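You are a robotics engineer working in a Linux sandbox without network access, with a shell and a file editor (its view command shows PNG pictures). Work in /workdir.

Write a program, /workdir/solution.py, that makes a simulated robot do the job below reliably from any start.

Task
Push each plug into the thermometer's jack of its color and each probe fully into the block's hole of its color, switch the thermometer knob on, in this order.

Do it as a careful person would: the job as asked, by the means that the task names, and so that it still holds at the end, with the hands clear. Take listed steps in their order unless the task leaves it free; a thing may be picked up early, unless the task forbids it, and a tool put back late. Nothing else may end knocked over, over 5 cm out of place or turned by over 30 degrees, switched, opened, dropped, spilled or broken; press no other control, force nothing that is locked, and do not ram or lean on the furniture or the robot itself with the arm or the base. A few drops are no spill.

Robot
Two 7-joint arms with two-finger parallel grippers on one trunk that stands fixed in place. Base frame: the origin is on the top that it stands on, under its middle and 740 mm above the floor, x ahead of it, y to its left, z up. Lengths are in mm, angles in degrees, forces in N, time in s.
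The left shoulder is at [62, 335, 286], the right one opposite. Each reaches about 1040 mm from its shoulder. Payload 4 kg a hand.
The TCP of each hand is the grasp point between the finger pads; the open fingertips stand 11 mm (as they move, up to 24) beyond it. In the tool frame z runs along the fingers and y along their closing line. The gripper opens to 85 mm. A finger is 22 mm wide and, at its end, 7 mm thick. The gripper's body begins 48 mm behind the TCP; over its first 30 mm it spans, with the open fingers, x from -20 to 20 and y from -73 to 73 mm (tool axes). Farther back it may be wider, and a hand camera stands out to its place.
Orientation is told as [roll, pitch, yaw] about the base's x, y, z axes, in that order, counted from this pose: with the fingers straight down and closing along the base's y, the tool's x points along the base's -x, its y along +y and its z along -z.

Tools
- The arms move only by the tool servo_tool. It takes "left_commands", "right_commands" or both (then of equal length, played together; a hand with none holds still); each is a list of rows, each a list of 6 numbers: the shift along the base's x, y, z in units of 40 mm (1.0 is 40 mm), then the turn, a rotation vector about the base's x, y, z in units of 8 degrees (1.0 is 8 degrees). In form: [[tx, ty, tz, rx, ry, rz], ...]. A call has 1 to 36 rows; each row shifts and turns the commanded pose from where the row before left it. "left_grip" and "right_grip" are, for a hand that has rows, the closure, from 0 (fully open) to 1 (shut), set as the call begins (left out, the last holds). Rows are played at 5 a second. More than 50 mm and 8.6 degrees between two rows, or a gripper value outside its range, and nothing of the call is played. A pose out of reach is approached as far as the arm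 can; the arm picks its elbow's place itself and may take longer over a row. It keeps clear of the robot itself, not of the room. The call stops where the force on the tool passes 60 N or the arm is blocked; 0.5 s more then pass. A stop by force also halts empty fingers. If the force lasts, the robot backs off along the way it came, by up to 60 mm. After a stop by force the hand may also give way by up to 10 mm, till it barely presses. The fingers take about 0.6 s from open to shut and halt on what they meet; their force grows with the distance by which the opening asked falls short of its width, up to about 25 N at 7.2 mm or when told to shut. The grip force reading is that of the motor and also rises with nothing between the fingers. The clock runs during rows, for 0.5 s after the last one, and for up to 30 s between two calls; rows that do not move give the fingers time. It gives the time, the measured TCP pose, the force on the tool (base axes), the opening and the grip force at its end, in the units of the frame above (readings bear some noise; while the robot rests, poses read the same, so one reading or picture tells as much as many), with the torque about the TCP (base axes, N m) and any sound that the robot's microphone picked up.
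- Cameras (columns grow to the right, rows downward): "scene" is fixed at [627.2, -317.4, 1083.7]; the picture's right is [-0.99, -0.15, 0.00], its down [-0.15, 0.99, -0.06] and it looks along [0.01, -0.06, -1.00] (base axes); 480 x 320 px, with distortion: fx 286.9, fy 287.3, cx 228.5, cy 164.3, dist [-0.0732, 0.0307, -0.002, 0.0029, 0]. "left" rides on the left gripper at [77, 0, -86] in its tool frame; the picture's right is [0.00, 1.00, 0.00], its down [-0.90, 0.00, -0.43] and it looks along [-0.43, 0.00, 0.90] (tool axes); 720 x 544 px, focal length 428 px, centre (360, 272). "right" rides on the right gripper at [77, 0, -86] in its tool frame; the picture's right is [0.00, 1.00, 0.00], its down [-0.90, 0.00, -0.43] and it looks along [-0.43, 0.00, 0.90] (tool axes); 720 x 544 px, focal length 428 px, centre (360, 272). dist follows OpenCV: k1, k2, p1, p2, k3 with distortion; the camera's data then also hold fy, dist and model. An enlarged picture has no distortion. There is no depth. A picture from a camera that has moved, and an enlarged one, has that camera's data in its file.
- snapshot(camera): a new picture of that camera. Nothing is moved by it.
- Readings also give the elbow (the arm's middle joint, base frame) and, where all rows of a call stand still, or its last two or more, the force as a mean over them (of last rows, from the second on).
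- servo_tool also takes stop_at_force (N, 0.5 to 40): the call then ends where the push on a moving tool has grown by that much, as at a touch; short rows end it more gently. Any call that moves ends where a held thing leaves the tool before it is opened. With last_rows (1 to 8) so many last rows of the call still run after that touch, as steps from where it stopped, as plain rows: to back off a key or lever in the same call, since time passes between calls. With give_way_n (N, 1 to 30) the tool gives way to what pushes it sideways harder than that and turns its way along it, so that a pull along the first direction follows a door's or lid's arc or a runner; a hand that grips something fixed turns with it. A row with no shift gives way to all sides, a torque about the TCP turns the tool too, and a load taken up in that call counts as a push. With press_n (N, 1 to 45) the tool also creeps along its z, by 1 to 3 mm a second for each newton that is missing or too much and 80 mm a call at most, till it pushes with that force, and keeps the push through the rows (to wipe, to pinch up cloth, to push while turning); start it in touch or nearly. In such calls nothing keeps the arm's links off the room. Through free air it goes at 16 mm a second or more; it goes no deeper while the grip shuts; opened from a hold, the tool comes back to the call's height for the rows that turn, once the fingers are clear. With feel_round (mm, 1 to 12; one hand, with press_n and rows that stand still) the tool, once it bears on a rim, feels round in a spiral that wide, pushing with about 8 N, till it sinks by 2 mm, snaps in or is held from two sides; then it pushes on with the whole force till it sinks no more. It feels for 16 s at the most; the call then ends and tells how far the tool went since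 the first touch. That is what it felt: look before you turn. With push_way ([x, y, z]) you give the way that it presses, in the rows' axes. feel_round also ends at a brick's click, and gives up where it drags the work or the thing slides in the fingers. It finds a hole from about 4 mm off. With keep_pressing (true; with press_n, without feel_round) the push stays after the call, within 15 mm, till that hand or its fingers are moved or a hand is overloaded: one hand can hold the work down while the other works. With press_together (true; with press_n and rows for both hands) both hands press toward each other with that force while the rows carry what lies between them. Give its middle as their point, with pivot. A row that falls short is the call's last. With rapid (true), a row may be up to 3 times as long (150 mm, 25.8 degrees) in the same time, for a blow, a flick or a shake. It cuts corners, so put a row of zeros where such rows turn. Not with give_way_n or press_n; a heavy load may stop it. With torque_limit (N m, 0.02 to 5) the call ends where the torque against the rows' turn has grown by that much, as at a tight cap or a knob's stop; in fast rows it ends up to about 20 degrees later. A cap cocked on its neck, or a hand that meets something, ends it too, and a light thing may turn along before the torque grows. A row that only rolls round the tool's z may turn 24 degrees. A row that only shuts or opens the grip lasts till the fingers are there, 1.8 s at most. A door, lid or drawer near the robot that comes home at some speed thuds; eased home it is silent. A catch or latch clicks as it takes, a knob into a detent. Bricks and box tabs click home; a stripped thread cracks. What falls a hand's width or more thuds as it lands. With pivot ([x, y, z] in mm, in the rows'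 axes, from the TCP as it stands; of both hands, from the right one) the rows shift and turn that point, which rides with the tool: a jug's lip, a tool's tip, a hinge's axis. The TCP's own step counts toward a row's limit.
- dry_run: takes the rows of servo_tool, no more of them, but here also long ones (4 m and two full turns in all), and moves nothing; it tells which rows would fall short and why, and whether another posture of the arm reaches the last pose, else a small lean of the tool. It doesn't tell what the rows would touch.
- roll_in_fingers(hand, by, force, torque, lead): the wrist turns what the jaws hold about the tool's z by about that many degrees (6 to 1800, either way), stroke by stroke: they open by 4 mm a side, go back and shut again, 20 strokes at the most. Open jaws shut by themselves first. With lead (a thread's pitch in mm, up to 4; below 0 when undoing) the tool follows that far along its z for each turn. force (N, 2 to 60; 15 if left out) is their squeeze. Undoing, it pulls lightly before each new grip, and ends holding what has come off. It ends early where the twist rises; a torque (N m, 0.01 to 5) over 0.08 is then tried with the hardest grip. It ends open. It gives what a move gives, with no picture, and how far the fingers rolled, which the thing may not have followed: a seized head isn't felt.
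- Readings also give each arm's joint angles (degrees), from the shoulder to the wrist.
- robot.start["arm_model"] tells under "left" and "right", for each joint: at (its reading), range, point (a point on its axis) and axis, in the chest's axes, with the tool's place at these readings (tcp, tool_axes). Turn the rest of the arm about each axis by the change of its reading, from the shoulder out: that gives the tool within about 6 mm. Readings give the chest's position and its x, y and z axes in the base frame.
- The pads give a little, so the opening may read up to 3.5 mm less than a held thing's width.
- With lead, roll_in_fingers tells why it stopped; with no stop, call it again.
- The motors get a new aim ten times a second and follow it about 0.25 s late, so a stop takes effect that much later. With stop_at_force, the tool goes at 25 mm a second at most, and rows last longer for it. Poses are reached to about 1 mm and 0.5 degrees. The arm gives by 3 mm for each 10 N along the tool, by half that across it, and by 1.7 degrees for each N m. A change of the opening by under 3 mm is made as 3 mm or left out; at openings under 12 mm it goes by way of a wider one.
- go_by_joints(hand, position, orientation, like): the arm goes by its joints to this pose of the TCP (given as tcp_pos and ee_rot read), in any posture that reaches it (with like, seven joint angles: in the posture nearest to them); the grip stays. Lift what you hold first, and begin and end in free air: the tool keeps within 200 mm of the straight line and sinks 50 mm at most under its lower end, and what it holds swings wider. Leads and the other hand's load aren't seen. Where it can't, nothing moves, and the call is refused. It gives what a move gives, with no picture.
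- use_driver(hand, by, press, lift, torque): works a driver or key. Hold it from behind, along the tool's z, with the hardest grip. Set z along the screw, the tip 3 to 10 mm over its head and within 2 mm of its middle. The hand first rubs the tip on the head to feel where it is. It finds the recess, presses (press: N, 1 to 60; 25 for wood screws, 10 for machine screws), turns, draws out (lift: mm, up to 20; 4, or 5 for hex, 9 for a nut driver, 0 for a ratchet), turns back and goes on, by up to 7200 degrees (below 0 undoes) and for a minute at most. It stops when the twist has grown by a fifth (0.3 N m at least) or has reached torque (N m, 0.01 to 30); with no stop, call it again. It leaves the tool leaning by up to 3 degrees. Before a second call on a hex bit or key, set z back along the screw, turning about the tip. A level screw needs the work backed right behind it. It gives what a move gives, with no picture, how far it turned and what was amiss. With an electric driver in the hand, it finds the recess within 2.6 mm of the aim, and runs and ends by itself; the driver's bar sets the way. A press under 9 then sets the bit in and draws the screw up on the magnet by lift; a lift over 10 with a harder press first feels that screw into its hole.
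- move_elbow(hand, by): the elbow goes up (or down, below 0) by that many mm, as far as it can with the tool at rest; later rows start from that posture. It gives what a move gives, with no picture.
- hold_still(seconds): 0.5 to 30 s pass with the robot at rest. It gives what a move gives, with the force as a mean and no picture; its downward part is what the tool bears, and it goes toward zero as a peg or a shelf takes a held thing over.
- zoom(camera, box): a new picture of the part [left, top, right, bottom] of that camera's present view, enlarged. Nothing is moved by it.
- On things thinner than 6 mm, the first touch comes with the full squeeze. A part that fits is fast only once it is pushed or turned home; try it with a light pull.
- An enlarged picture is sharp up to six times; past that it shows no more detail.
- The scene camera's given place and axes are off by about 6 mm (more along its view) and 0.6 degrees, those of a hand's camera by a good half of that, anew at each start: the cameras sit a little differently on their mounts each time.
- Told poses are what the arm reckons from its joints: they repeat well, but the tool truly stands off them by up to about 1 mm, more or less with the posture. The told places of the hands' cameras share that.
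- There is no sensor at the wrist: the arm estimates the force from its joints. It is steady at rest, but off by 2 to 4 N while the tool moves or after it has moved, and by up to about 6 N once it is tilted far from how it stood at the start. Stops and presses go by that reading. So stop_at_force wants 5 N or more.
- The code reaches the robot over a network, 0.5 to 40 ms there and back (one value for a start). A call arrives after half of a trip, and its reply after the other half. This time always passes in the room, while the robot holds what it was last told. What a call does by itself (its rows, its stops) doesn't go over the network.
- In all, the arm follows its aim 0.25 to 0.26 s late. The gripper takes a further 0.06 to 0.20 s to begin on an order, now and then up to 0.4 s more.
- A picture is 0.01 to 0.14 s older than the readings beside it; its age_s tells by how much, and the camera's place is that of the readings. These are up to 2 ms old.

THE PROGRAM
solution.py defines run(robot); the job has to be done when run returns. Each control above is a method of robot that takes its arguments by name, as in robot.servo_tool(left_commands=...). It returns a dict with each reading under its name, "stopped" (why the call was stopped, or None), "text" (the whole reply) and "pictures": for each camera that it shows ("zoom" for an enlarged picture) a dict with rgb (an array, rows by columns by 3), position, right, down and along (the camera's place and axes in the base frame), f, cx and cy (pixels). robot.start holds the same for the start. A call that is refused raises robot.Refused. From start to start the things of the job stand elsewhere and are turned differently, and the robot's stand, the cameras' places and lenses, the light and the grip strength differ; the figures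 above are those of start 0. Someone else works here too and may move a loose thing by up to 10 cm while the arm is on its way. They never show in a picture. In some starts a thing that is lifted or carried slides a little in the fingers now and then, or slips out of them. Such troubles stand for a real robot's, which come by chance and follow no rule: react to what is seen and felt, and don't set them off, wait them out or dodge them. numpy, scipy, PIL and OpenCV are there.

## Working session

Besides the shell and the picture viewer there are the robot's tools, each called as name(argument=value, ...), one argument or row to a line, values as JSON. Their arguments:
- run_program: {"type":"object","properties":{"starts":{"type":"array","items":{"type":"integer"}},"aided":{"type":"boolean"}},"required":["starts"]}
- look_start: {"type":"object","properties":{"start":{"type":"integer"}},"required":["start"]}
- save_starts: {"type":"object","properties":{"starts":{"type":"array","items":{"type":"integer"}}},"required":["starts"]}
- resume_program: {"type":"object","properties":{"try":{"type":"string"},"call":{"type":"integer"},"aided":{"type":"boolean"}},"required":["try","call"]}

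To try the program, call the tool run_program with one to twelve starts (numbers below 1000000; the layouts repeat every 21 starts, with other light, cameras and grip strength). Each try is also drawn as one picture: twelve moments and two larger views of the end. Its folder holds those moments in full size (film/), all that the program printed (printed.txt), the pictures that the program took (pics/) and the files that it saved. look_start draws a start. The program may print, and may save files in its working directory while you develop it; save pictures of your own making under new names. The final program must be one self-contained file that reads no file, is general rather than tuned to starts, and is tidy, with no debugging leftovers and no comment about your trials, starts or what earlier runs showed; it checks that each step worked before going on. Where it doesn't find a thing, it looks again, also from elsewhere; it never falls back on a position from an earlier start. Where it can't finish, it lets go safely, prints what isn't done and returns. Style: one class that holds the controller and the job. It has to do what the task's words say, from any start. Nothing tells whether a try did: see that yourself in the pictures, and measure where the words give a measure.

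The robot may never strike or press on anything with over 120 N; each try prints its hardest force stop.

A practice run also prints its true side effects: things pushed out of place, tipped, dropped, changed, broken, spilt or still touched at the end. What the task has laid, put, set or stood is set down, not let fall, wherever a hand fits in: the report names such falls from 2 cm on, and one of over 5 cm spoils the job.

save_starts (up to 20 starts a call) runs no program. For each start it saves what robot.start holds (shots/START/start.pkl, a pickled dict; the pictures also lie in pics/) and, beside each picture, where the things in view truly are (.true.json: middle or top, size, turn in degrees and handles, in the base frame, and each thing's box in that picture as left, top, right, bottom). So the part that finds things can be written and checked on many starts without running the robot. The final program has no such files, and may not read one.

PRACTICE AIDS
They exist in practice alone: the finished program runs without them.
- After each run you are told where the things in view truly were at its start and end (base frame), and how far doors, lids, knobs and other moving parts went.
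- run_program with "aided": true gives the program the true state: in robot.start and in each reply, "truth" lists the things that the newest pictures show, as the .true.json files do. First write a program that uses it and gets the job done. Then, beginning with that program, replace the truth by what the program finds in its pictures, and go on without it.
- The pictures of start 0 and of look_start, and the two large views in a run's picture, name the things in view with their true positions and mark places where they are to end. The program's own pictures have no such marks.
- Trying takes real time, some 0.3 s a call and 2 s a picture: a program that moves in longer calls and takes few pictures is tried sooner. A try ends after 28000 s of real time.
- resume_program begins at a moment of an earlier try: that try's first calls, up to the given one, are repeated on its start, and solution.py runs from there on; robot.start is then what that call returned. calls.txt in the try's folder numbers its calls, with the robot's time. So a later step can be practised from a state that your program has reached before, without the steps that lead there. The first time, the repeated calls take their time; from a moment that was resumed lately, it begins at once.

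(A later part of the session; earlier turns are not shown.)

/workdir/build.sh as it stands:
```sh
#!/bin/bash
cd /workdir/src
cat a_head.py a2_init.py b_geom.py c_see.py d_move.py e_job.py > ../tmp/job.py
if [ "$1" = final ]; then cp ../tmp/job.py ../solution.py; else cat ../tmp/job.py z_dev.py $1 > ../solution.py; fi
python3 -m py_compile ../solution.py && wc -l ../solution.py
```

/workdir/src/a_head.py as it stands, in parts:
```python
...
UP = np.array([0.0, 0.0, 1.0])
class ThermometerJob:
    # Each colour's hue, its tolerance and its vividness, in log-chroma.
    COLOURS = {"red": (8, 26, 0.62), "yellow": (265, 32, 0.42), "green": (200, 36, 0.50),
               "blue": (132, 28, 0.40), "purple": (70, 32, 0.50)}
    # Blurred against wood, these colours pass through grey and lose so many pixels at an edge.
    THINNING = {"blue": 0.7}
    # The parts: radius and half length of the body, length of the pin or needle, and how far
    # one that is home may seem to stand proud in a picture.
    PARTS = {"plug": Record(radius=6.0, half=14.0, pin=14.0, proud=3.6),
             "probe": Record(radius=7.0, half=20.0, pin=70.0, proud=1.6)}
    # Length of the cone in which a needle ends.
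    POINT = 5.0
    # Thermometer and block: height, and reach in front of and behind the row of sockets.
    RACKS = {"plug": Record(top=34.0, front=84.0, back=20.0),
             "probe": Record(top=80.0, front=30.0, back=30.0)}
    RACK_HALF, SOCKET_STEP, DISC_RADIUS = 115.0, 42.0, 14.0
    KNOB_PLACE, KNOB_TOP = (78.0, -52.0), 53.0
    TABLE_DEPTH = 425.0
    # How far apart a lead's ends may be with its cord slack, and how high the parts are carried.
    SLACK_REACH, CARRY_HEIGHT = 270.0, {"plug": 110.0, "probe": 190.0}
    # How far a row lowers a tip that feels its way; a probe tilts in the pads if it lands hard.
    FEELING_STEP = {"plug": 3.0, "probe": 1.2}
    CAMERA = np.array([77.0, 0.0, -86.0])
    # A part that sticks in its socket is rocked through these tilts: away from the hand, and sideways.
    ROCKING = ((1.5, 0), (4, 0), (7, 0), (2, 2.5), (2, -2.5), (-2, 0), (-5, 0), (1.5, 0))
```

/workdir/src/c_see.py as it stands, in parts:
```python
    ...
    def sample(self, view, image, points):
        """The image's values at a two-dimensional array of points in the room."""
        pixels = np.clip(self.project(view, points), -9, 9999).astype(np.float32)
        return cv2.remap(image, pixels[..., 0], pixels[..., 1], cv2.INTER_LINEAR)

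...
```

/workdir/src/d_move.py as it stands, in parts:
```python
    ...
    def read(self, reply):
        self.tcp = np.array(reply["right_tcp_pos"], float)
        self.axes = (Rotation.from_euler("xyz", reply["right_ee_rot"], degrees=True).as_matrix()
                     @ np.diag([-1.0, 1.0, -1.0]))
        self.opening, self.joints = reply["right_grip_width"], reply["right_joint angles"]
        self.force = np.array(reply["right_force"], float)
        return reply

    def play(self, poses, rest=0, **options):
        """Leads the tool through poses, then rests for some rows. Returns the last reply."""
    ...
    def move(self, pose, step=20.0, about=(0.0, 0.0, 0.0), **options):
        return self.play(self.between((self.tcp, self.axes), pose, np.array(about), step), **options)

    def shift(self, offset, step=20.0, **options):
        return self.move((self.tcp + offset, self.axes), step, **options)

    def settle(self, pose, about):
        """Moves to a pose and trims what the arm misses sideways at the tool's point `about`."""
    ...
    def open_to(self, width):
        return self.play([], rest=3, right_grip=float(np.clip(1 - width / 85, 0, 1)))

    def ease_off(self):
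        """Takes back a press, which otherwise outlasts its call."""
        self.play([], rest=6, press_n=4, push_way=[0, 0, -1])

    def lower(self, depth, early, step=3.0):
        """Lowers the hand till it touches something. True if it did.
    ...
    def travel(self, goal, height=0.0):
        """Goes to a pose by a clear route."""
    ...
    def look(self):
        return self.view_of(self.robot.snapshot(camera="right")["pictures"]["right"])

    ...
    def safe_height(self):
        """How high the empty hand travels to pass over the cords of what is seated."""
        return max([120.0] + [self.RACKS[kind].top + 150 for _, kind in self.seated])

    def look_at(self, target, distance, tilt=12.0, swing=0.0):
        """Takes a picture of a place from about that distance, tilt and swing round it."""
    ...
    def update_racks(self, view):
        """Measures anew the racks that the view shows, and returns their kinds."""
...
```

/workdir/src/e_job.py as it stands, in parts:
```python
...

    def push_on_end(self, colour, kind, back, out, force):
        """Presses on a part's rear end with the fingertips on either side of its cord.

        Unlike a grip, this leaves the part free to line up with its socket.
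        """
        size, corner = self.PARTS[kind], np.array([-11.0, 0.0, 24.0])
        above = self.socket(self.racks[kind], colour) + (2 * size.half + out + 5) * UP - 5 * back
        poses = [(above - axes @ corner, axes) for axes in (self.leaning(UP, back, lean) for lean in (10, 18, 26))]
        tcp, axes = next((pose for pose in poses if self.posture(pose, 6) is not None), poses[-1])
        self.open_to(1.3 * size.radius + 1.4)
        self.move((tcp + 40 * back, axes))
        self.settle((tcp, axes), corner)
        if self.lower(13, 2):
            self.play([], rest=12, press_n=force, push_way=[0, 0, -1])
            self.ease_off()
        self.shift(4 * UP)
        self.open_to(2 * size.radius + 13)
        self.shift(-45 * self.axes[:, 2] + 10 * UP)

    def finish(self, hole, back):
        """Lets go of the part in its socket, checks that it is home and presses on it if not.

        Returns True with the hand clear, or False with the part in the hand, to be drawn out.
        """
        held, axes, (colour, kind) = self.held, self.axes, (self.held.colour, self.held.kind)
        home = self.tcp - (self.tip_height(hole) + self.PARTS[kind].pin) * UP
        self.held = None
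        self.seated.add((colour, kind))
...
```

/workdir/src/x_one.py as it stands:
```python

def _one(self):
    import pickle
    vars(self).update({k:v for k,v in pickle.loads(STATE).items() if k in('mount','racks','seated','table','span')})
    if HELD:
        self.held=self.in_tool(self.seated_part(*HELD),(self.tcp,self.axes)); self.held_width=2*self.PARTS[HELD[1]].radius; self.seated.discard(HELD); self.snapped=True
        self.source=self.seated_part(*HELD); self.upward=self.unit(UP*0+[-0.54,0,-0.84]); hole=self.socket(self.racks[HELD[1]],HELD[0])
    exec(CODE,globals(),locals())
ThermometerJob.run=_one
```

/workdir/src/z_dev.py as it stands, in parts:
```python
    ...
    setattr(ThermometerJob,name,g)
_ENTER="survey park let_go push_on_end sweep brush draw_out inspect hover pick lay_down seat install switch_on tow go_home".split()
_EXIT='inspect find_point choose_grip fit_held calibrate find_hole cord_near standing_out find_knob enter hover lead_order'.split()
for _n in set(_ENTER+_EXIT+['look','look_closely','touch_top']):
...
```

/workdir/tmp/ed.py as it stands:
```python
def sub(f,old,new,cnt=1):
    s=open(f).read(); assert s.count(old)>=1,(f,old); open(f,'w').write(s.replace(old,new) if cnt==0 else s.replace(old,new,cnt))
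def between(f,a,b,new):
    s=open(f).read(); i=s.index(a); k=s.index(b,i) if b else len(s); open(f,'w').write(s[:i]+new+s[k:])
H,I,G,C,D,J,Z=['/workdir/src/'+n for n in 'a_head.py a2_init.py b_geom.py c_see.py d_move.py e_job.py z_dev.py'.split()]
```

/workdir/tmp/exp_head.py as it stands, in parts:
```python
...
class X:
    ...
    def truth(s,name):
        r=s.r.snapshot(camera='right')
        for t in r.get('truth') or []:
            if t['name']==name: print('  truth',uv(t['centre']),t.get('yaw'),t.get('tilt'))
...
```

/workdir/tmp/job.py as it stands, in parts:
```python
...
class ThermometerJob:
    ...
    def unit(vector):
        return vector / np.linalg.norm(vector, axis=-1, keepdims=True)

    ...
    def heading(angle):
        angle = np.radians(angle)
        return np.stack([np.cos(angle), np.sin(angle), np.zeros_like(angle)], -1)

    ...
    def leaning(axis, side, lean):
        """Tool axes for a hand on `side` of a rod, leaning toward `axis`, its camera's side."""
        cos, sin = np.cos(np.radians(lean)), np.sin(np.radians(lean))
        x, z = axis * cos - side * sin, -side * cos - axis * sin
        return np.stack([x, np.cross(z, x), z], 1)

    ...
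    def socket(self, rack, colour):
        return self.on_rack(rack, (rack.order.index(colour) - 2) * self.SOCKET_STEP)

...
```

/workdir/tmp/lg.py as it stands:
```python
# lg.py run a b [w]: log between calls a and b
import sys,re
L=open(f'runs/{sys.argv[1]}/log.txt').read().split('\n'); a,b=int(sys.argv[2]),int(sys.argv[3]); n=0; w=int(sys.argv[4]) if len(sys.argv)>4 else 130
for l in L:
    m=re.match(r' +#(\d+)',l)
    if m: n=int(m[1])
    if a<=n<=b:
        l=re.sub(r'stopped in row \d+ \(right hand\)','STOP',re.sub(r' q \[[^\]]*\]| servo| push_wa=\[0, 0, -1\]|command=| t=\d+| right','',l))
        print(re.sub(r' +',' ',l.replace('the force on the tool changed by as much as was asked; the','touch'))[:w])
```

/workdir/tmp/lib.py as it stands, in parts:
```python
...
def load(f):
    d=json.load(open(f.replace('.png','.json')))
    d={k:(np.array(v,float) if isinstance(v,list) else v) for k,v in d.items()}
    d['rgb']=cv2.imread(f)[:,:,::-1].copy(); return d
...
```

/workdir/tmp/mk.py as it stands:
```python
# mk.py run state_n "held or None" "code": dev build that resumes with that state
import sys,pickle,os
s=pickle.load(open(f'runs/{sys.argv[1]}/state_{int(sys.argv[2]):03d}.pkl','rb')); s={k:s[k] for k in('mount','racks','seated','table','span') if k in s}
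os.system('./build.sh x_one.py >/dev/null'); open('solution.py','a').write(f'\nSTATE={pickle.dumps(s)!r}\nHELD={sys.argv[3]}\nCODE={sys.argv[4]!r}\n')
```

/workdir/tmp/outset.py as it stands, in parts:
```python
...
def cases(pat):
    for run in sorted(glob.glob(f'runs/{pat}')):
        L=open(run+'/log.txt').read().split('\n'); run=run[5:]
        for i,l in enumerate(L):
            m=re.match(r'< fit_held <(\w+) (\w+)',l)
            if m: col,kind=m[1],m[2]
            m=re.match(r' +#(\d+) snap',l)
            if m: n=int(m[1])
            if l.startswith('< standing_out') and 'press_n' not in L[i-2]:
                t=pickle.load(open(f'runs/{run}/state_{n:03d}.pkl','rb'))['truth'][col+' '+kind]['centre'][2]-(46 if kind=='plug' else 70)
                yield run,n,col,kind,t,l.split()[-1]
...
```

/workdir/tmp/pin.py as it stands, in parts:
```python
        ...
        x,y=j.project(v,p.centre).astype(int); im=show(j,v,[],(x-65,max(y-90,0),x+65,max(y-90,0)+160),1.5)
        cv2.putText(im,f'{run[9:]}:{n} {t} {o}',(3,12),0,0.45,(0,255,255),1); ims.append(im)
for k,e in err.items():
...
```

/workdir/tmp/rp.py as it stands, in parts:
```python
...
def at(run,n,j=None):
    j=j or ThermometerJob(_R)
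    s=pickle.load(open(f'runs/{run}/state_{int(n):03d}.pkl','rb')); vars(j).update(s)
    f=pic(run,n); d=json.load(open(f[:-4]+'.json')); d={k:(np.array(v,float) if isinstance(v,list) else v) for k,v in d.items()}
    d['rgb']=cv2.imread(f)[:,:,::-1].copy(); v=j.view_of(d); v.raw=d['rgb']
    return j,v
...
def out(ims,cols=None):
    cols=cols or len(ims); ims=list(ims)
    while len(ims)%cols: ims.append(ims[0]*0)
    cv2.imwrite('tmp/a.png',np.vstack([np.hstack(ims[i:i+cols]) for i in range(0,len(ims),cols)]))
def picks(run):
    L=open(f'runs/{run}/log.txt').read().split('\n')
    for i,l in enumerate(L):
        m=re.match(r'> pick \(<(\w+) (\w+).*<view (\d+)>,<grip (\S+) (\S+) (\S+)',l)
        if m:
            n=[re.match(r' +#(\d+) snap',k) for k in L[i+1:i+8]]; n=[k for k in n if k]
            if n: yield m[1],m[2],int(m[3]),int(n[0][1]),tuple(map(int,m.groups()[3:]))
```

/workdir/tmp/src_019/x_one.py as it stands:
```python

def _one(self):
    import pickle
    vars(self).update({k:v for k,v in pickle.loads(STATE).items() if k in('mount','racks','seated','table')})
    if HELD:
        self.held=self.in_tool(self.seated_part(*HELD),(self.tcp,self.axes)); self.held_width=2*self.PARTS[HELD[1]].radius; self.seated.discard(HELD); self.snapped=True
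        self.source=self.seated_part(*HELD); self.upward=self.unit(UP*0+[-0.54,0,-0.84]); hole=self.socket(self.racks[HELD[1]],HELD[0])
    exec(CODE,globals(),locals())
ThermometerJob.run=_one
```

View /workdir/tmp/a.png

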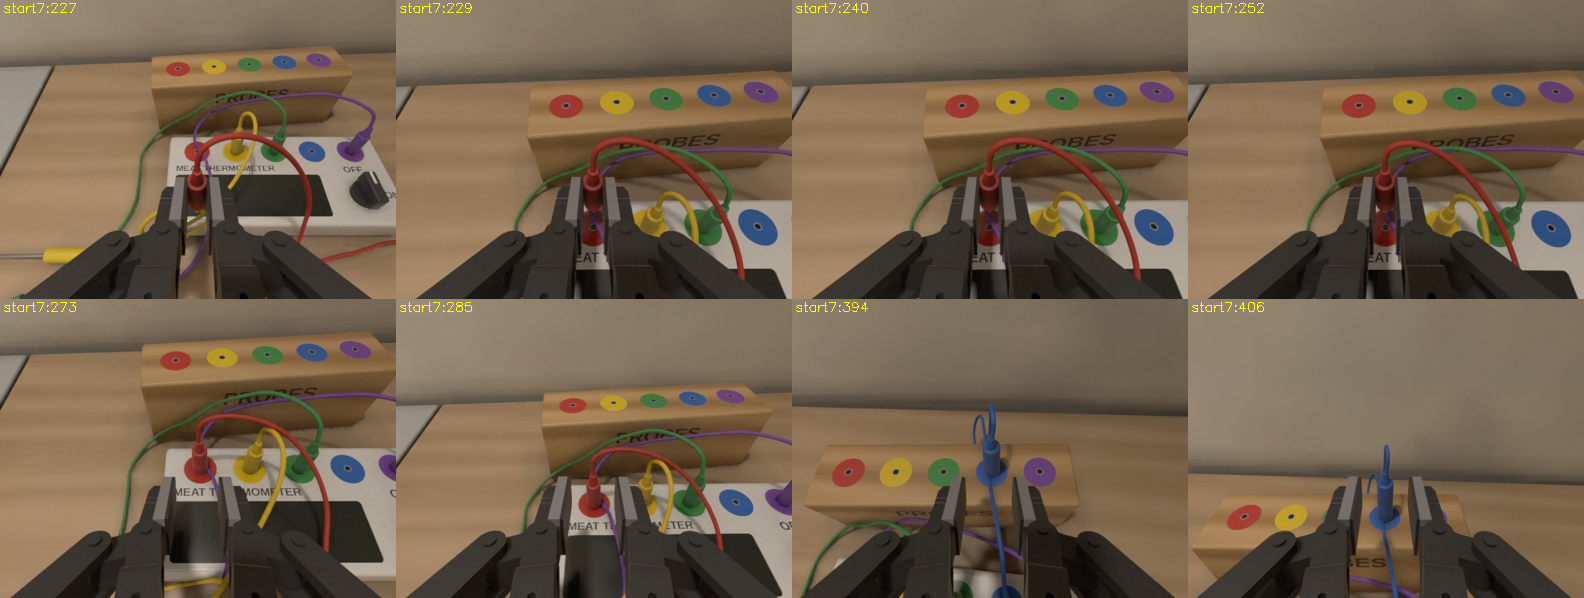

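```bash
cd /workdir && cat > tmp/ov.py <<'E'
# ov.py scale cols pattern run...: rectified first sweep picture after each log line matching pattern
from rp import *
scale,cols,pat=float(sys.argv[1]),int(sys.argv[2]),sys.argv[3]; ims=[]
for run in sys.argv[4:]:
  L=open(f'runs/{run}/log.txt').read().split('\n')
  for i,l in enumerate(L):
    if re.match(pat,l):
        n=next(int(re.match(r' +#(\d+)',k)[1]) for k in L[i:] if 'snapshot' in k)
        j,v=at(run,n); c=j.racks['plug'].centre
        u,w=np.meshgrid(np.arange(-330,300,1/scale),np.arange(170,-200,-1/scale))
        g=c+u[...,None]*U+w[...,None]*V
        im=cv2.convertScaleAbs(j.sample(v,v.raw,g)[:,:,::-1].copy(),alpha=1.35); cv2.putText(im,f'{run[9:]}:{n} '+re.sub(r'\W+',' ',l),(3,12),0,0.45,(0,255,255),1); ims.append(im)
out(ims,cols)
E
python3 tmp/ov.py 0.7 4 '> install \(\((green|yellow|red|blue),plug' 023_start3 023_start7 023_start9 023_start2
```

```text
(no output)
```

View /workdir/tmp/a.png

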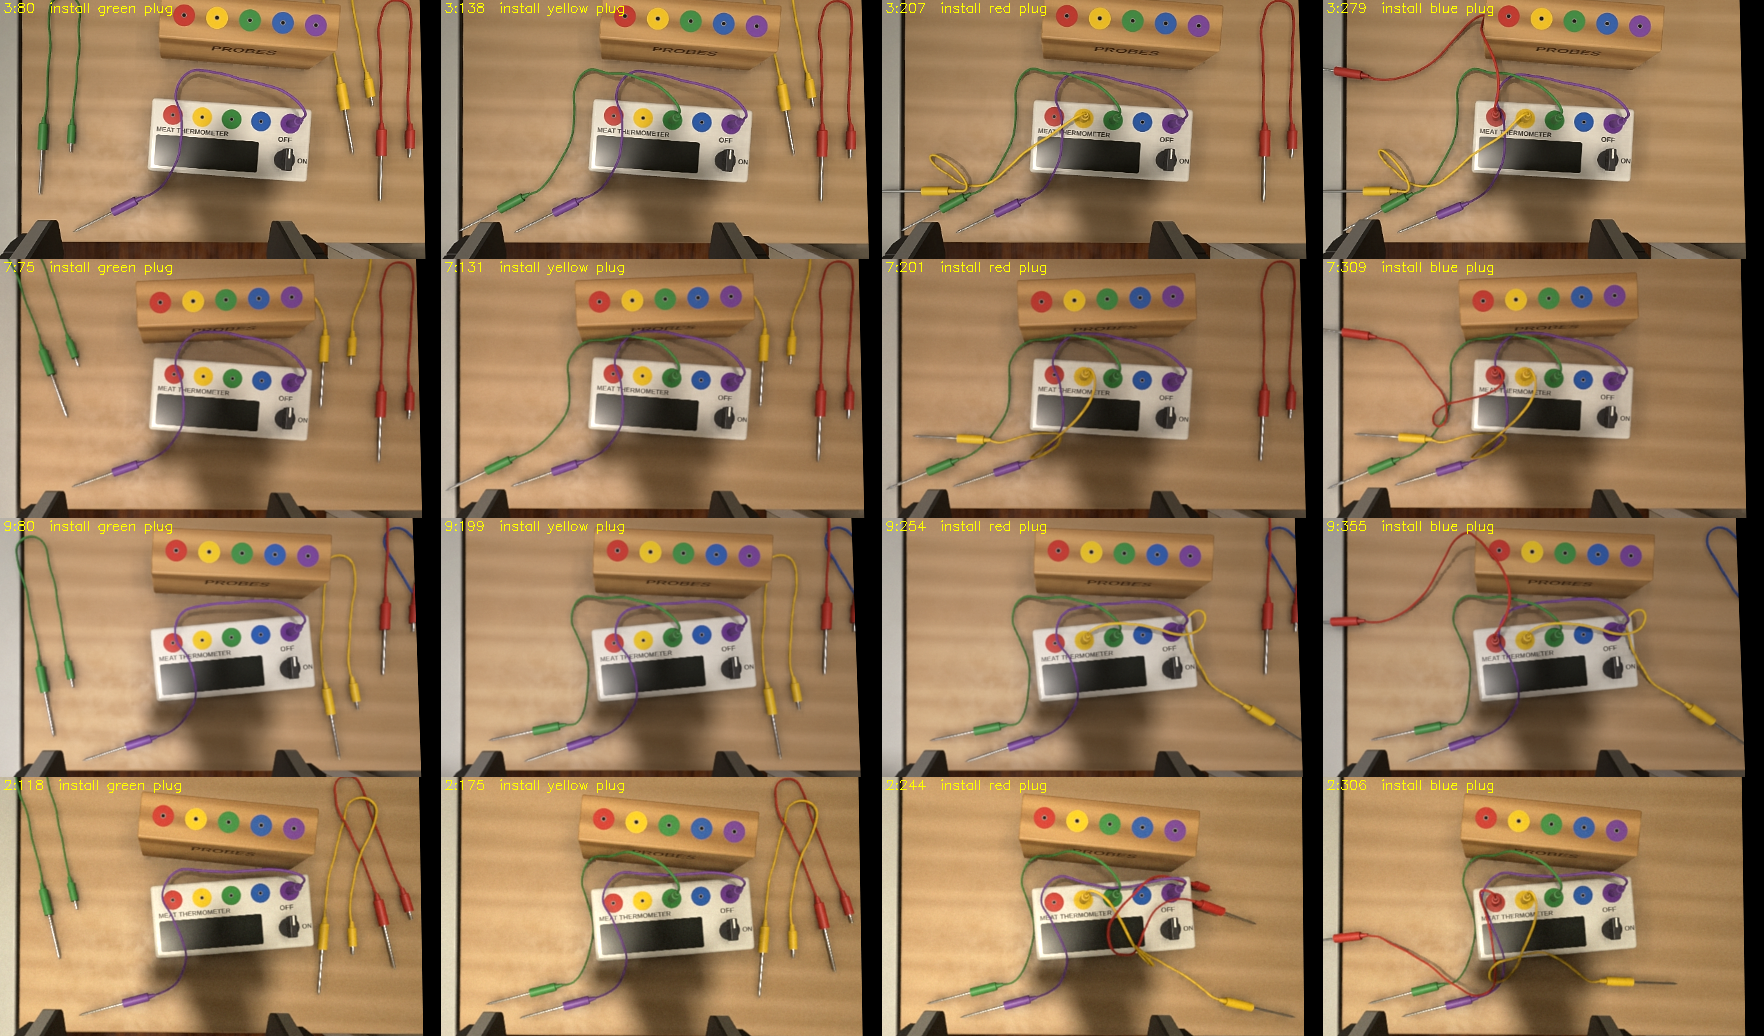

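```bash
cd /workdir && cat > tmp/ov.py <<'E'
# ov.py scale cols pattern run...: rectified first picture after each log line matching pattern ('END' = last picture)
from rp import *
box=[a for a in sys.argv if a.startswith('box=')]; sys.argv=[a for a in sys.argv if a not in box]
u0,u1,w0,w1,z=map(int,box[0][4:].split(',')) if box else (-330,300,-200,170,0)
scale,cols,pat=float(sys.argv[1]),int(sys.argv[2]),sys.argv[3]; ims=[]
for run in sys.argv[4:]:
  L=open(f'runs/{run}/log.txt').read().split('\n')
  k=max(i for i,l in enumerate(L) if 'snapshot' in l); L.insert(k,'END')
  for i,l in enumerate(L):
    if re.match(pat,l):
        n=next(int(re.match(r' +#(\d+)',k)[1]) for k in L[i:] if 'snapshot' in k)
        j,v=at(run,n); c=j.racks['plug'].centre+z*UP
        u,w=np.meshgrid(np.arange(u0,u1,1/scale),np.arange(w1,w0,-1/scale))
        g=c+u[...,None]*U+w[...,None]*V
        im=cv2.convertScaleAbs(j.sample(v,v.raw,g)[:,:,::-1].copy(),alpha=1.35); cv2.putText(im,f'{run[9:]}:{n} '+re.sub(r'\W+',' ',l),(3,12),0,0.45,(0,255,255),1); ims.append(im)
out(ims,cols)
E
python3 tmp/ov.py 0.8 5 '> install \(\((green|yellow|red|purple),probe|END' 023_start3 023_start7 023_start9 023_start2 box=-240,200,-140,200,30
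```

```text
(no output)
```

View /workdir/tmp/a.png

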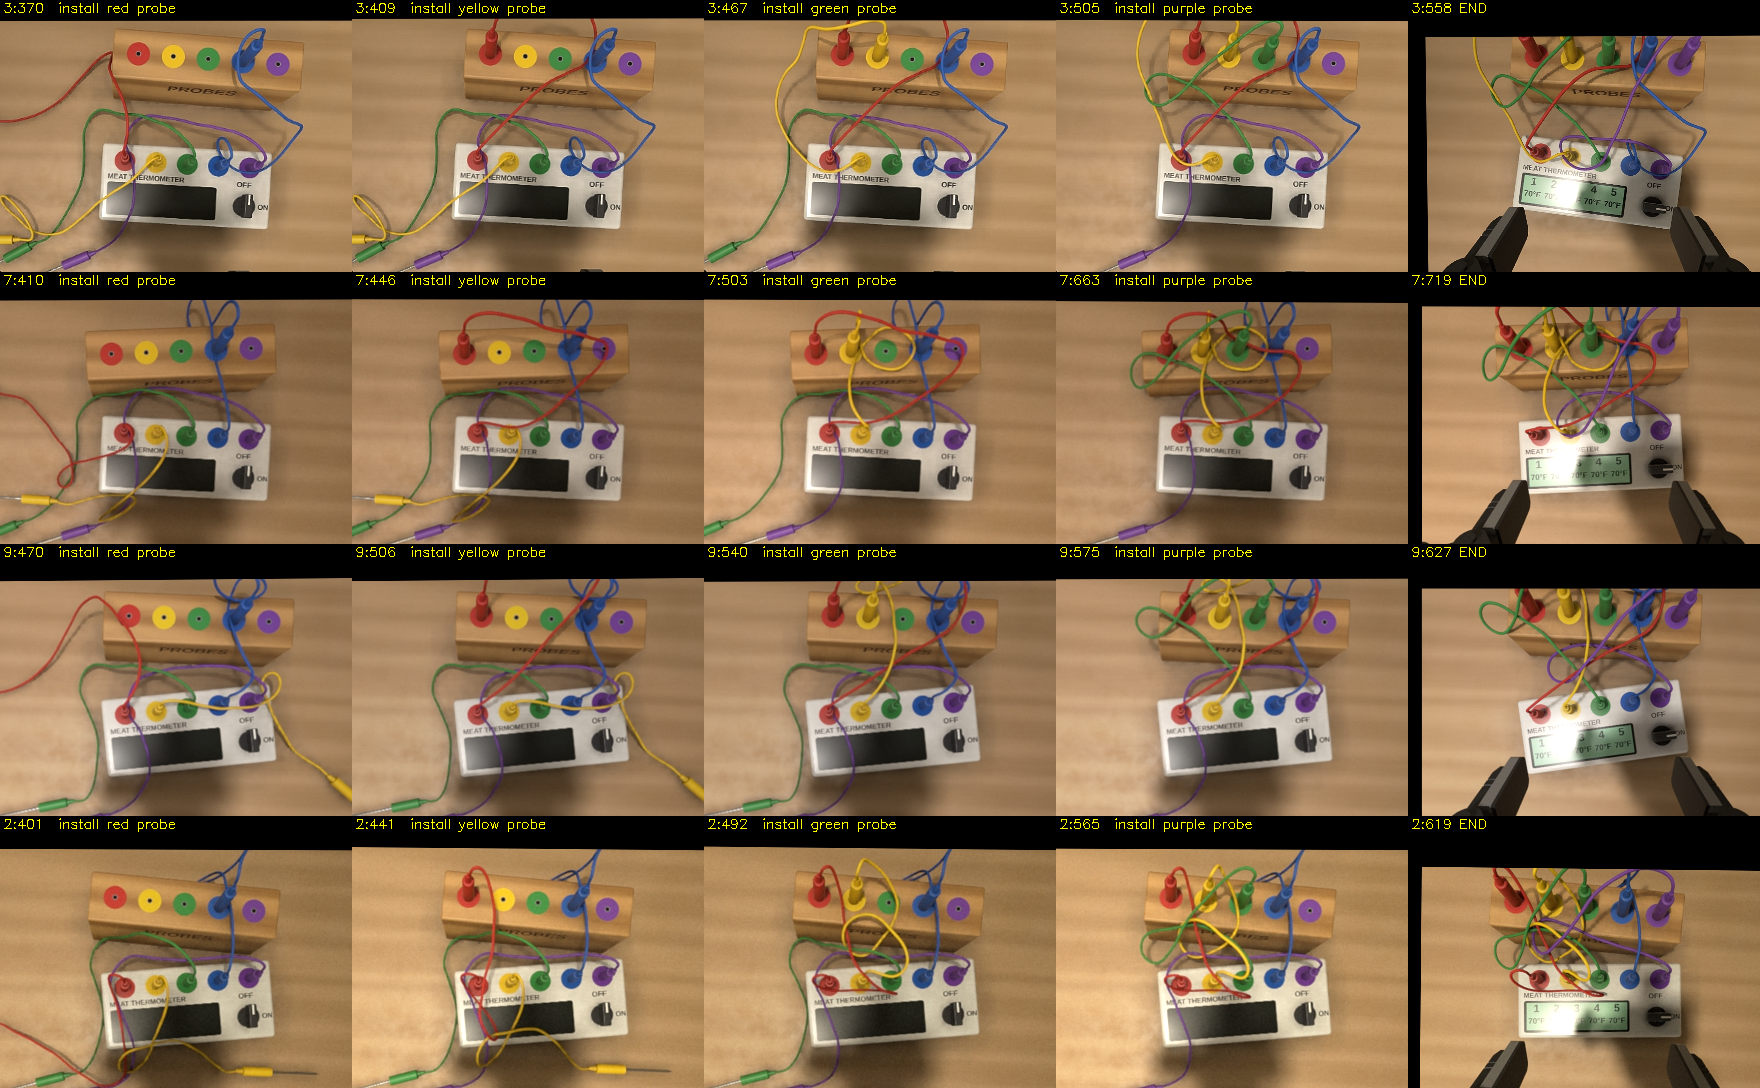

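```bash
cd /workdir && cat > tmp/t53.py <<'E'
from rp import *
for run in sys.argv[1:]:
  L=open(f'runs/{run}/log.txt').read().split('\n')
  for i,l in enumerate(L):
    if m:=re.match(r'> push_on_end \((\w+),(\w+)',l):
        k=next(k for k in range(i,i+14) if re.search('press_n=(20|30)',L[k]) or 'snapshot' in L[k])
        n=next(int(re.match(r' +#(\d+)',x)[1]) for x in L[k:] if 'snapshot' in x)
        s=pickle.load(open(f'runs/{run}/state_{n:03d}.pkl','rb'))
        print(run,n,m[1],m[2],[re.sub(r' +',' ',re.sub(r'.*\] \[|.*=\d+ \[|\] q.*\] F| w .*','',x)) for x in L[k-1:k+2]],s['truth'][m[1]+' '+m[2]]['centre'][2])
E
python3 tmp/t53.py 023_start3 023_start7; python3 tmp/pv.py 023_start7 1.5 5 486 499 542 554 566 635 647 659 394 406 crop=260,130,460,400
```

```text
023_start3 462 yellow probe ['671.3 290.8 135.6 [-0.1 0.8 0. ]', '671.4 290.7 133.2 [-0.9 -0.8 17.3]', '671.3 290.4 133.7 [0.5 1.4 7.1]'] 70.0
023_start7 284 red plug ['621.4 187. 82. [-1.1 -2.1 0.5]', '619.8 188.1 78.3 [-3.5 -2.2 17.4]', '621.4 187.4 80.3 [-2.9 -0.6 7.8]'] 49.0
023_start7 405 blue probe ['733.3 276.4 137.5 [-0.6 -2.1 1.5]', '733.6 276.5 135.9 [-1.1 -1.6 17.8]', '733.2 276.4 137. [-0.5 -1.7 7.2]'] 73.0
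023_start7 498 yellow probe ['648.1 273.6 138.1 [-1.7 -3.5 2.4]', '648.3 273.9 133.8 [-3.1 -4.4 16.9]', '648.3 274.1 134.3 [-2.4 -3.3 7.1]'] 70.0
023_start7 553 green probe ['690.6 274.7 137.5 [-1.6 -3. 2.1]', '690.4 274.9 135.2 [-2.5 -2.5 17.5]', '690.3 274.6 137.8 [-1.7 -2.4 8. ]'] 73.0
023_start7 566 green probe ['690.3 274.9 137.4 [-2.9 -2.2 1.2]', '690.5 274.9 133.4 [-4.5 -2.9 24.8]', '690.5 274.9 137.3 [-2.7 -1.7 10.4]'] 73.0
023_start7 646 green probe ['690.1 274.6 137.8 [-0.6 -2.3 1.7]', '690.5 274.6 135.7 [-1.8 -2.6 17.4]', '690.3 274.4 137.4 [-1.3 -2.5 7.6]'] 73.0
023_start7 658 green probe ['690.7 273.8 137.6 [-0.1 -2.9 2.5]', '691.1 273.8 133.7 [-3.4 -3.4 25.3]', '690.9 274.3 134.7 [-2.1 -1.9 9.2]'] 70.0
```

View /workdir/tmp/a.png

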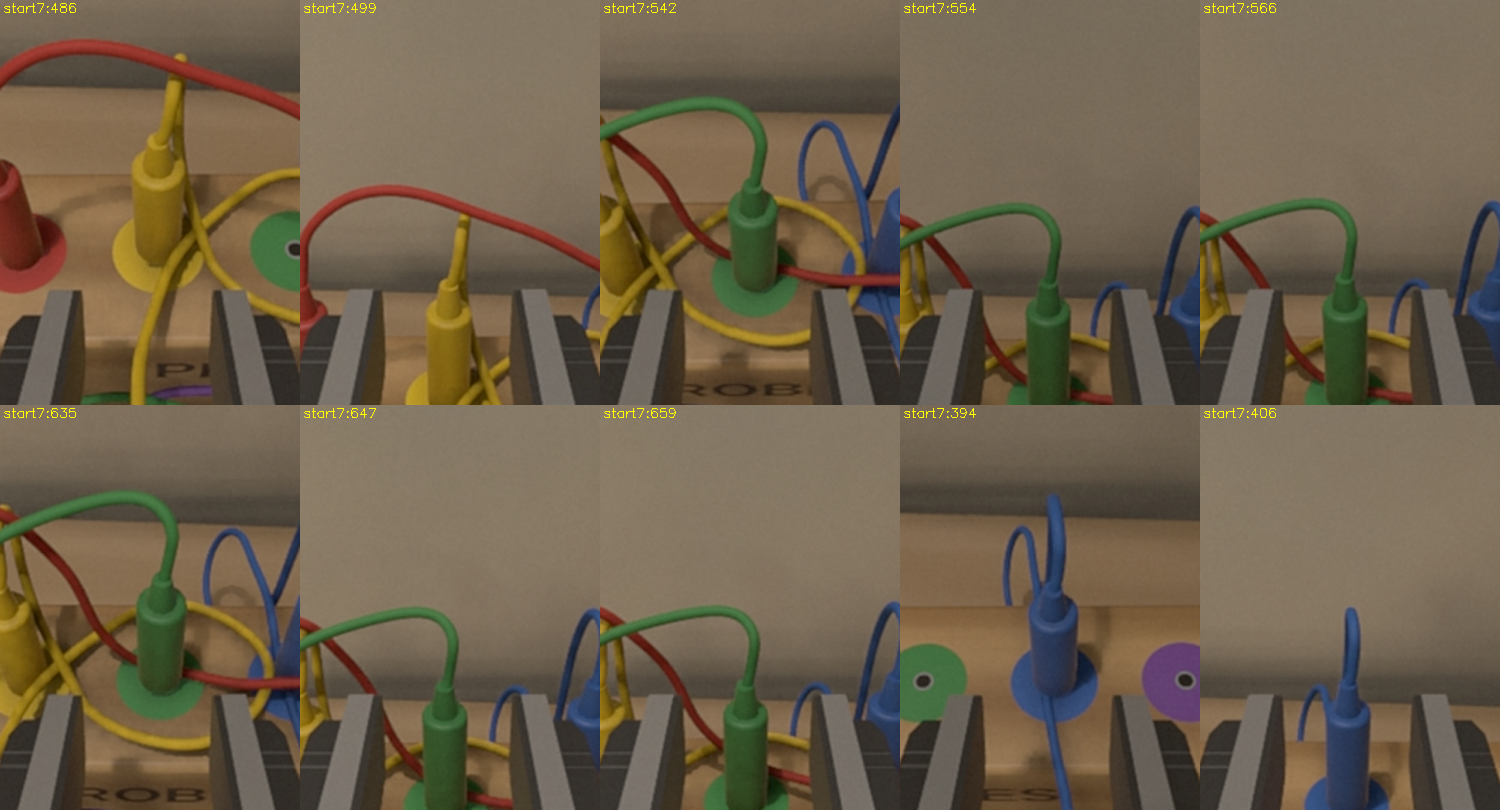

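```bash
cd /workdir && cat > tmp/e31.py <<'E'
from ed import *
between(J,"    def push_on_end","    def finish",'''    def push_on_end(self, colour, kind, axes, out, force):
        """Presses on a part's rear end with the fingertips on either side of its cord, and returns
        how far it then stands proud. Unlike a grip, this leaves it free to line up with its socket.
        """
        size, ahead = self.PARTS[kind], self.unit(axes[:, 2] * (1, 1, 0) + 1e-3 * axes[:, 0])
        end = self.socket(self.racks[kind], colour) + size.height * UP
        corner = np.array([-11.0, 0.0, 24.0])
        tcp = end + (out + 5) * UP + (5 if axes[2, 0] > 0.1 else -11) * ahead - axes @ corner
        self.move((tcp - 30 * ahead, axes))
        self.open_to(1.3 * size.radius + 1.4)
        self.settle((tcp, axes), corner)
        out = None
        if self.lower(out + 11, 2):
            self.play([], rest=12, press_n=force, push_way=[0, 0, -1])
            self.ease_off()
            out = (self.tcp + self.axes @ corner - end)[2]
        self.shift(5 * UP)
        self.open_to(2 * size.radius + 13)
        return out

    def plough(self, colour, kind, axes):
        """Sweeps a cord from under a part, to and fro, with a fingertip on either side of it."""
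        size, way = self.PARTS[kind], axes[:, 0]
        foot = self.socket(self.racks[kind], colour) + 24 * UP
        self.open_to(2 * size.radius + 3)
        self.travel((foot - 20 * way + (size.height + 25) * UP, axes), self.safe_height())
        for sense in (1, -1):
            self.settle((foot + 9 * UP - sense * 20 * way, axes), np.zeros(3))
            self.lower(11, 3, 1.5)
            self.shift(min(0.6, foot[2] + 1.5 - self.tcp[2]) * UP)
            self.shift(sense * 24 * way, 3)
            self.shift(9 * UP)
        self.shift(size.height * UP)

''')
sub(J,"        out = None\n        if self.lower(out + 11, 2):","        touched, out = self.lower(out + 11, 2), None\n        if touched:")
sub(H,"pin=14.0, proud=3.6","pin=14.0, height=28.5, proud=3.6")
sub(H,"pin=70.0, proud=1.6","pin=70.0, height=39.2, proud=1.6")
sub(Z,"push_on_end sweep","push_on_end plough sweep")
sub(Z,"'inspect find_point","'inspect push_on_end find_point")
E
python3 tmp/e31.py; cat > tmp/c1.txt <<'E'
colour,kind=NAME
self.shift(60*UP)
for yaw in (90,0,45):
    axes=self.leaning(self.heading(self.racks[kind].yaw+yaw),UP,0)
    self.plough(colour,kind,axes)
    o=self.push_on_end(colour,kind,axes,3,20); self.shift(60*UP)
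    v=self.look_at(self.socket(self.racks[kind],colour),170,25); self.update_racks(v)
    print(yaw,o,self.robot.truth[colour+' '+kind]['centre'],self.racks[kind].centre)
E
python3 tmp/mk.py 023_start7 406 None "NAME=('blue','probe')
$(cat tmp/c1.txt)"
```

```text
Traceback (most recent call last):
  File "/workdir/tmp/mk.py", line 3, in <module>
    s=pickle.load(open(f'runs/{sys.argv[1]}/state_{int(sys.argv[2]):03d}.pkl','rb')); s={k:s[k] for k in('mount','racks','seated','table','span') if k in s}
                  ~~~~^^^^^^^^^^^^^^^^^^^^^^^^^^^^^^^^^^^^^^^^^^^^^^^^^^^^^^^^^^^^^
FileNotFoundError: [Errno 2] No such file or directory: 'runs/023_start7/state_406.pkl'
```

resume_program(
  try="023_start7",
  call=406,
  aided=true,
)

```text
start 7: the program ran to its end; ended at 2443 s after 1014 calls; force stops 0; side effects: none; picture: runs/024_start7/film.png
truly, at the start (base frame, mm): red lead middle [890.0, -477.0, 2.0]; red plug middle [813.0, -578.0, 6.0], turned -47.0 degrees; red probe middle [758.0, -569.0, 7.0], turned -47.0 degrees; yellow lead middle [881.0, -359.0, 2.0]; yellow plug middle [809.0, -457.0, 6.0], turned -48.0 degrees; yellow probe middle [756.0, -448.0, 7.0], turned -48.0 degrees; green lead middle [538.0, -36.0, 2.0]; green plug middle [505.0, -158.0, 6.0], turned -25.0 degrees; green probe middle [452.0, -171.0, 7.0], turned -25.0 degrees; blue lead middle [916.0, -542.0, 2.0]; blue plug middle [854.0, -652.0, 6.0], turned -39.0 degrees; blue probe middle [799.0, -651.0, 7.0], turned -39.0 degrees; purple lead middle [573.0, -157.0, 2.0]; purple plug middle [508.0, -266.0, 6.0], turned -40.0 degrees; purple probe middle [454.0, -265.0, 7.0], turned -40.0 degrees; thermometer knob middle [653.0, -453.0, 43.0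], turned to 0.0 degrees (shut 0.0, open 90.0)
truly, at the end (base frame, mm): red lead middle [519.0, -255.0, 25.0]; red plug middle [581.0, -298.0, 49.0], turned -60.0 degrees; red probe middle [461.0, -77.0, 7.0], turned -143.0 degrees; yellow lead middle [524.0, -350.0, 48.0]; yellow plug middle [609.0, -329.0, 46.0], turned -58.0 degrees; yellow probe middle [408.0, -251.0, 7.0], turned -139.0 degrees; green lead middle [554.0, -279.0, 31.0]; green plug middle [638.0, -360.0, 46.0], turned -51.0 degrees; green probe middle [336.0, -259.0, 7.0], turned -112.0 degrees; blue lead middle [730.0, -298.0, 82.0]; blue plug middle [666.0, -391.0, 46.0], turned -39.0 degrees; blue probe middle [724.0, -310.0, 73.0], turned -71.0 degrees; purple lead middle [607.0, -340.0, 50.0]; purple plug middle [694.0, -422.0, 46.0], turned -43.0 degrees; purple probe middle [409.0, -333.0, 6.0], turned -115.0 degrees; thermometer knob middle [651.0, -453.0, 43.0], turned to 0.0 degrees (shut 0.0, open 90.0)
truly, parts that move: thermometer knob turns from 0 (shut) to 90 (open) degrees: 0 at the start, 0 to 0 on the way, 0 at the end
The green plug: it is not to be seen.
The green plug: it is not to be seen.
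The yellow plug: it is not to be seen.
The yellow plug: it is not to be seen.
The red plug: it is not to be seen.
The red plug: it is not to be seen.
The blue plug: it is not to be seen.
The blue plug: it is not to be seen.
The purple plug: it is not to be seen.
The purple plug: it is not to be seen.
The green plug: it is not to be seen.
The green plug: it is not to be seen.
The yellow plug: it is not to be seen.
The yellow plug: it is not to be seen.
The red plug: it is not to be seen.
The red plug: it is not to be seen.
The blue plug: it is not to be seen.
The blue plug: it is not to be seen.
The purple plug: it is not to be seen.
The purple plug: it is not to be seen.
The green plug: it is not to be seen.
The green plug: it is not to be seen.
The yellow plug: it is not to be seen.
The yellow plug: it is not to be seen.
The red plug: it is not to be seen.
The red plug: it is not to be seen.
The blue plug: it is not to be seen.
The blue plug: it is not to be seen.
The purple plug: it is not to be seen.
The purple plug: it is not to be seen.
ENDED Setback('not every plug could be seated')
real 1171 s
```

```bash
cd /workdir && ls runs | tail -4 && grep -c "def plough" src/e_job.py && python3 - <<'E'
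s=open('tmp/mk.py').read()
if 'glob' not in s:
    s=s.replace("import sys,pickle,os\n","import sys,pickle,os,glob\nsys.argv[2]=max(k for k in (int(f.split('_')[-1][:-4]) for f in glob.glob(f'runs/{sys.argv[1]}/state_*.pkl')) if k<=int(sys.argv[2])); print('state',sys.argv[2])\n")
    open('tmp/mk.py','w').write(s)
E
python3 tmp/mk.py 023_start7 406 None "NAME=('blue','probe')
$(cat tmp/c1.txt)"; tail -c 500 solution.py; python3 tmp/lg.py 023_start7 403 408 100
```

```text
023_start3
023_start7
023_start9
024_start7
1
state 405
\x94h(h+C\x08\xaaj\xd5#\xee6x@\x94\x86\x94R\x94\x86\x94u."
HELD=None
CODE="NAME=('blue','probe')\ncolour,kind=NAME\nself.shift(60*UP)\nfor yaw in (90,0,45):\n    axes=self.leaning(self.heading(self.racks[kind].yaw+yaw),UP,0)\n    self.plough(colour,kind,axes)\n    o=self.push_on_end(colour,kind,axes,3,20); self.shift(60*UP)\n    v=self.look_at(self.socket(self.racks[kind],colour),170,25); self.update_racks(v)\n    print(yaw,o,self.robot.truth[colour+' '+kind]['centre'],self.racks[kind].centre)"
 #403 3 grip=0.68 [732.9 276.3 139.3] F [-0.9 -2.4 1.6] w 27.4 
 #404 3 [735.1 231.4 157.2] F [-0.8 -1.5 1.4] w 27.4 
 #405 snapshot
 #406 4 [737.4 173.4 158.1] F [-1. -1. 2.3] w 27.4 
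 #407 snapshot
< standing_out 1.50
> install ((red,probe))
 #408 3 grip=0.0 [737.3 173.2 157.8] F [-1.1 -1.1 2.2] w 84.7 
> sweep (((red,probe)))
```

resume_program(
  try="023_start7",
  call=406,
  aided=true,
)

```text
start 7: the program ran to its end; ended at 817 s after 71 calls; force stops 0; side effects: none; picture: runs/025_start7/film.png
truly, at the start (base frame, mm): red lead middle [890.0, -477.0, 2.0]; red plug middle [813.0, -578.0, 6.0], turned -47.0 degrees; red probe middle [758.0, -569.0, 7.0], turned -47.0 degrees; yellow lead middle [881.0, -359.0, 2.0]; yellow plug middle [809.0, -457.0, 6.0], turned -48.0 degrees; yellow probe middle [756.0, -448.0, 7.0], turned -48.0 degrees; green lead middle [538.0, -36.0, 2.0]; green plug middle [505.0, -158.0, 6.0], turned -25.0 degrees; green probe middle [452.0, -171.0, 7.0], turned -25.0 degrees; blue lead middle [916.0, -542.0, 2.0]; blue plug middle [854.0, -652.0, 6.0], turned -39.0 degrees; blue probe middle [799.0, -651.0, 7.0], turned -39.0 degrees; purple lead middle [573.0, -157.0, 2.0]; purple plug middle [508.0, -266.0, 6.0], turned -40.0 degrees; purple probe middle [454.0, -265.0, 7.0], turned -40.0 degrees; thermometer knob middle [653.0, -453.0, 43.0], turned to 0.0 degrees (shut 0.0, open 90.0)
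truly, at the end (base frame, mm): red lead middle [519.0, -255.0, 25.0]; red plug middle [581.0, -298.0, 49.0], turned -60.0 degrees; red probe middle [461.0, -77.0, 7.0], turned -143.0 degrees; yellow lead middle [524.0, -350.0, 48.0]; yellow plug middle [609.0, -329.0, 46.0], turned -58.0 degrees; yellow probe middle [408.0, -251.0, 7.0], turned -139.0 degrees; green lead middle [553.0, -278.0, 31.0]; green plug middle [638.0, -360.0, 46.0], turned -51.0 degrees; green probe middle [337.0, -259.0, 7.0], turned -112.0 degrees; blue lead middle [739.0, -305.0, 80.0]; blue plug middle [666.0, -391.0, 46.0], turned -38.0 degrees; blue probe middle [737.0, -320.0, 70.0], turned -72.0 degrees; purple lead middle [607.0, -340.0, 49.0]; purple plug middle [694.0, -422.0, 46.0], turned -43.0 degrees; purple probe middle [409.0, -333.0, 6.0], turned -115.0 degrees; thermometer knob middle [651.0, -453.0, 43.0], turned to 0.0 degrees (shut 0.0, open 90.0)
truly, parts that move: thermometer knob turns from 0 (shut) to 90 (open) degrees: 0 at the start, 0 to 0 on the way, 0 at the end
90 2.3808379420562034 [724.0, -310.0, 73.0] [ 694.  -283.2   80. ]
0 None [735.0, -320.0, 72.0] [ 705.  -293.1   80. ]
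45 -4.261456618219498 [737.0, -320.0, 70.0] [ 706.5 -294.3   80. ]
real 102 s
```

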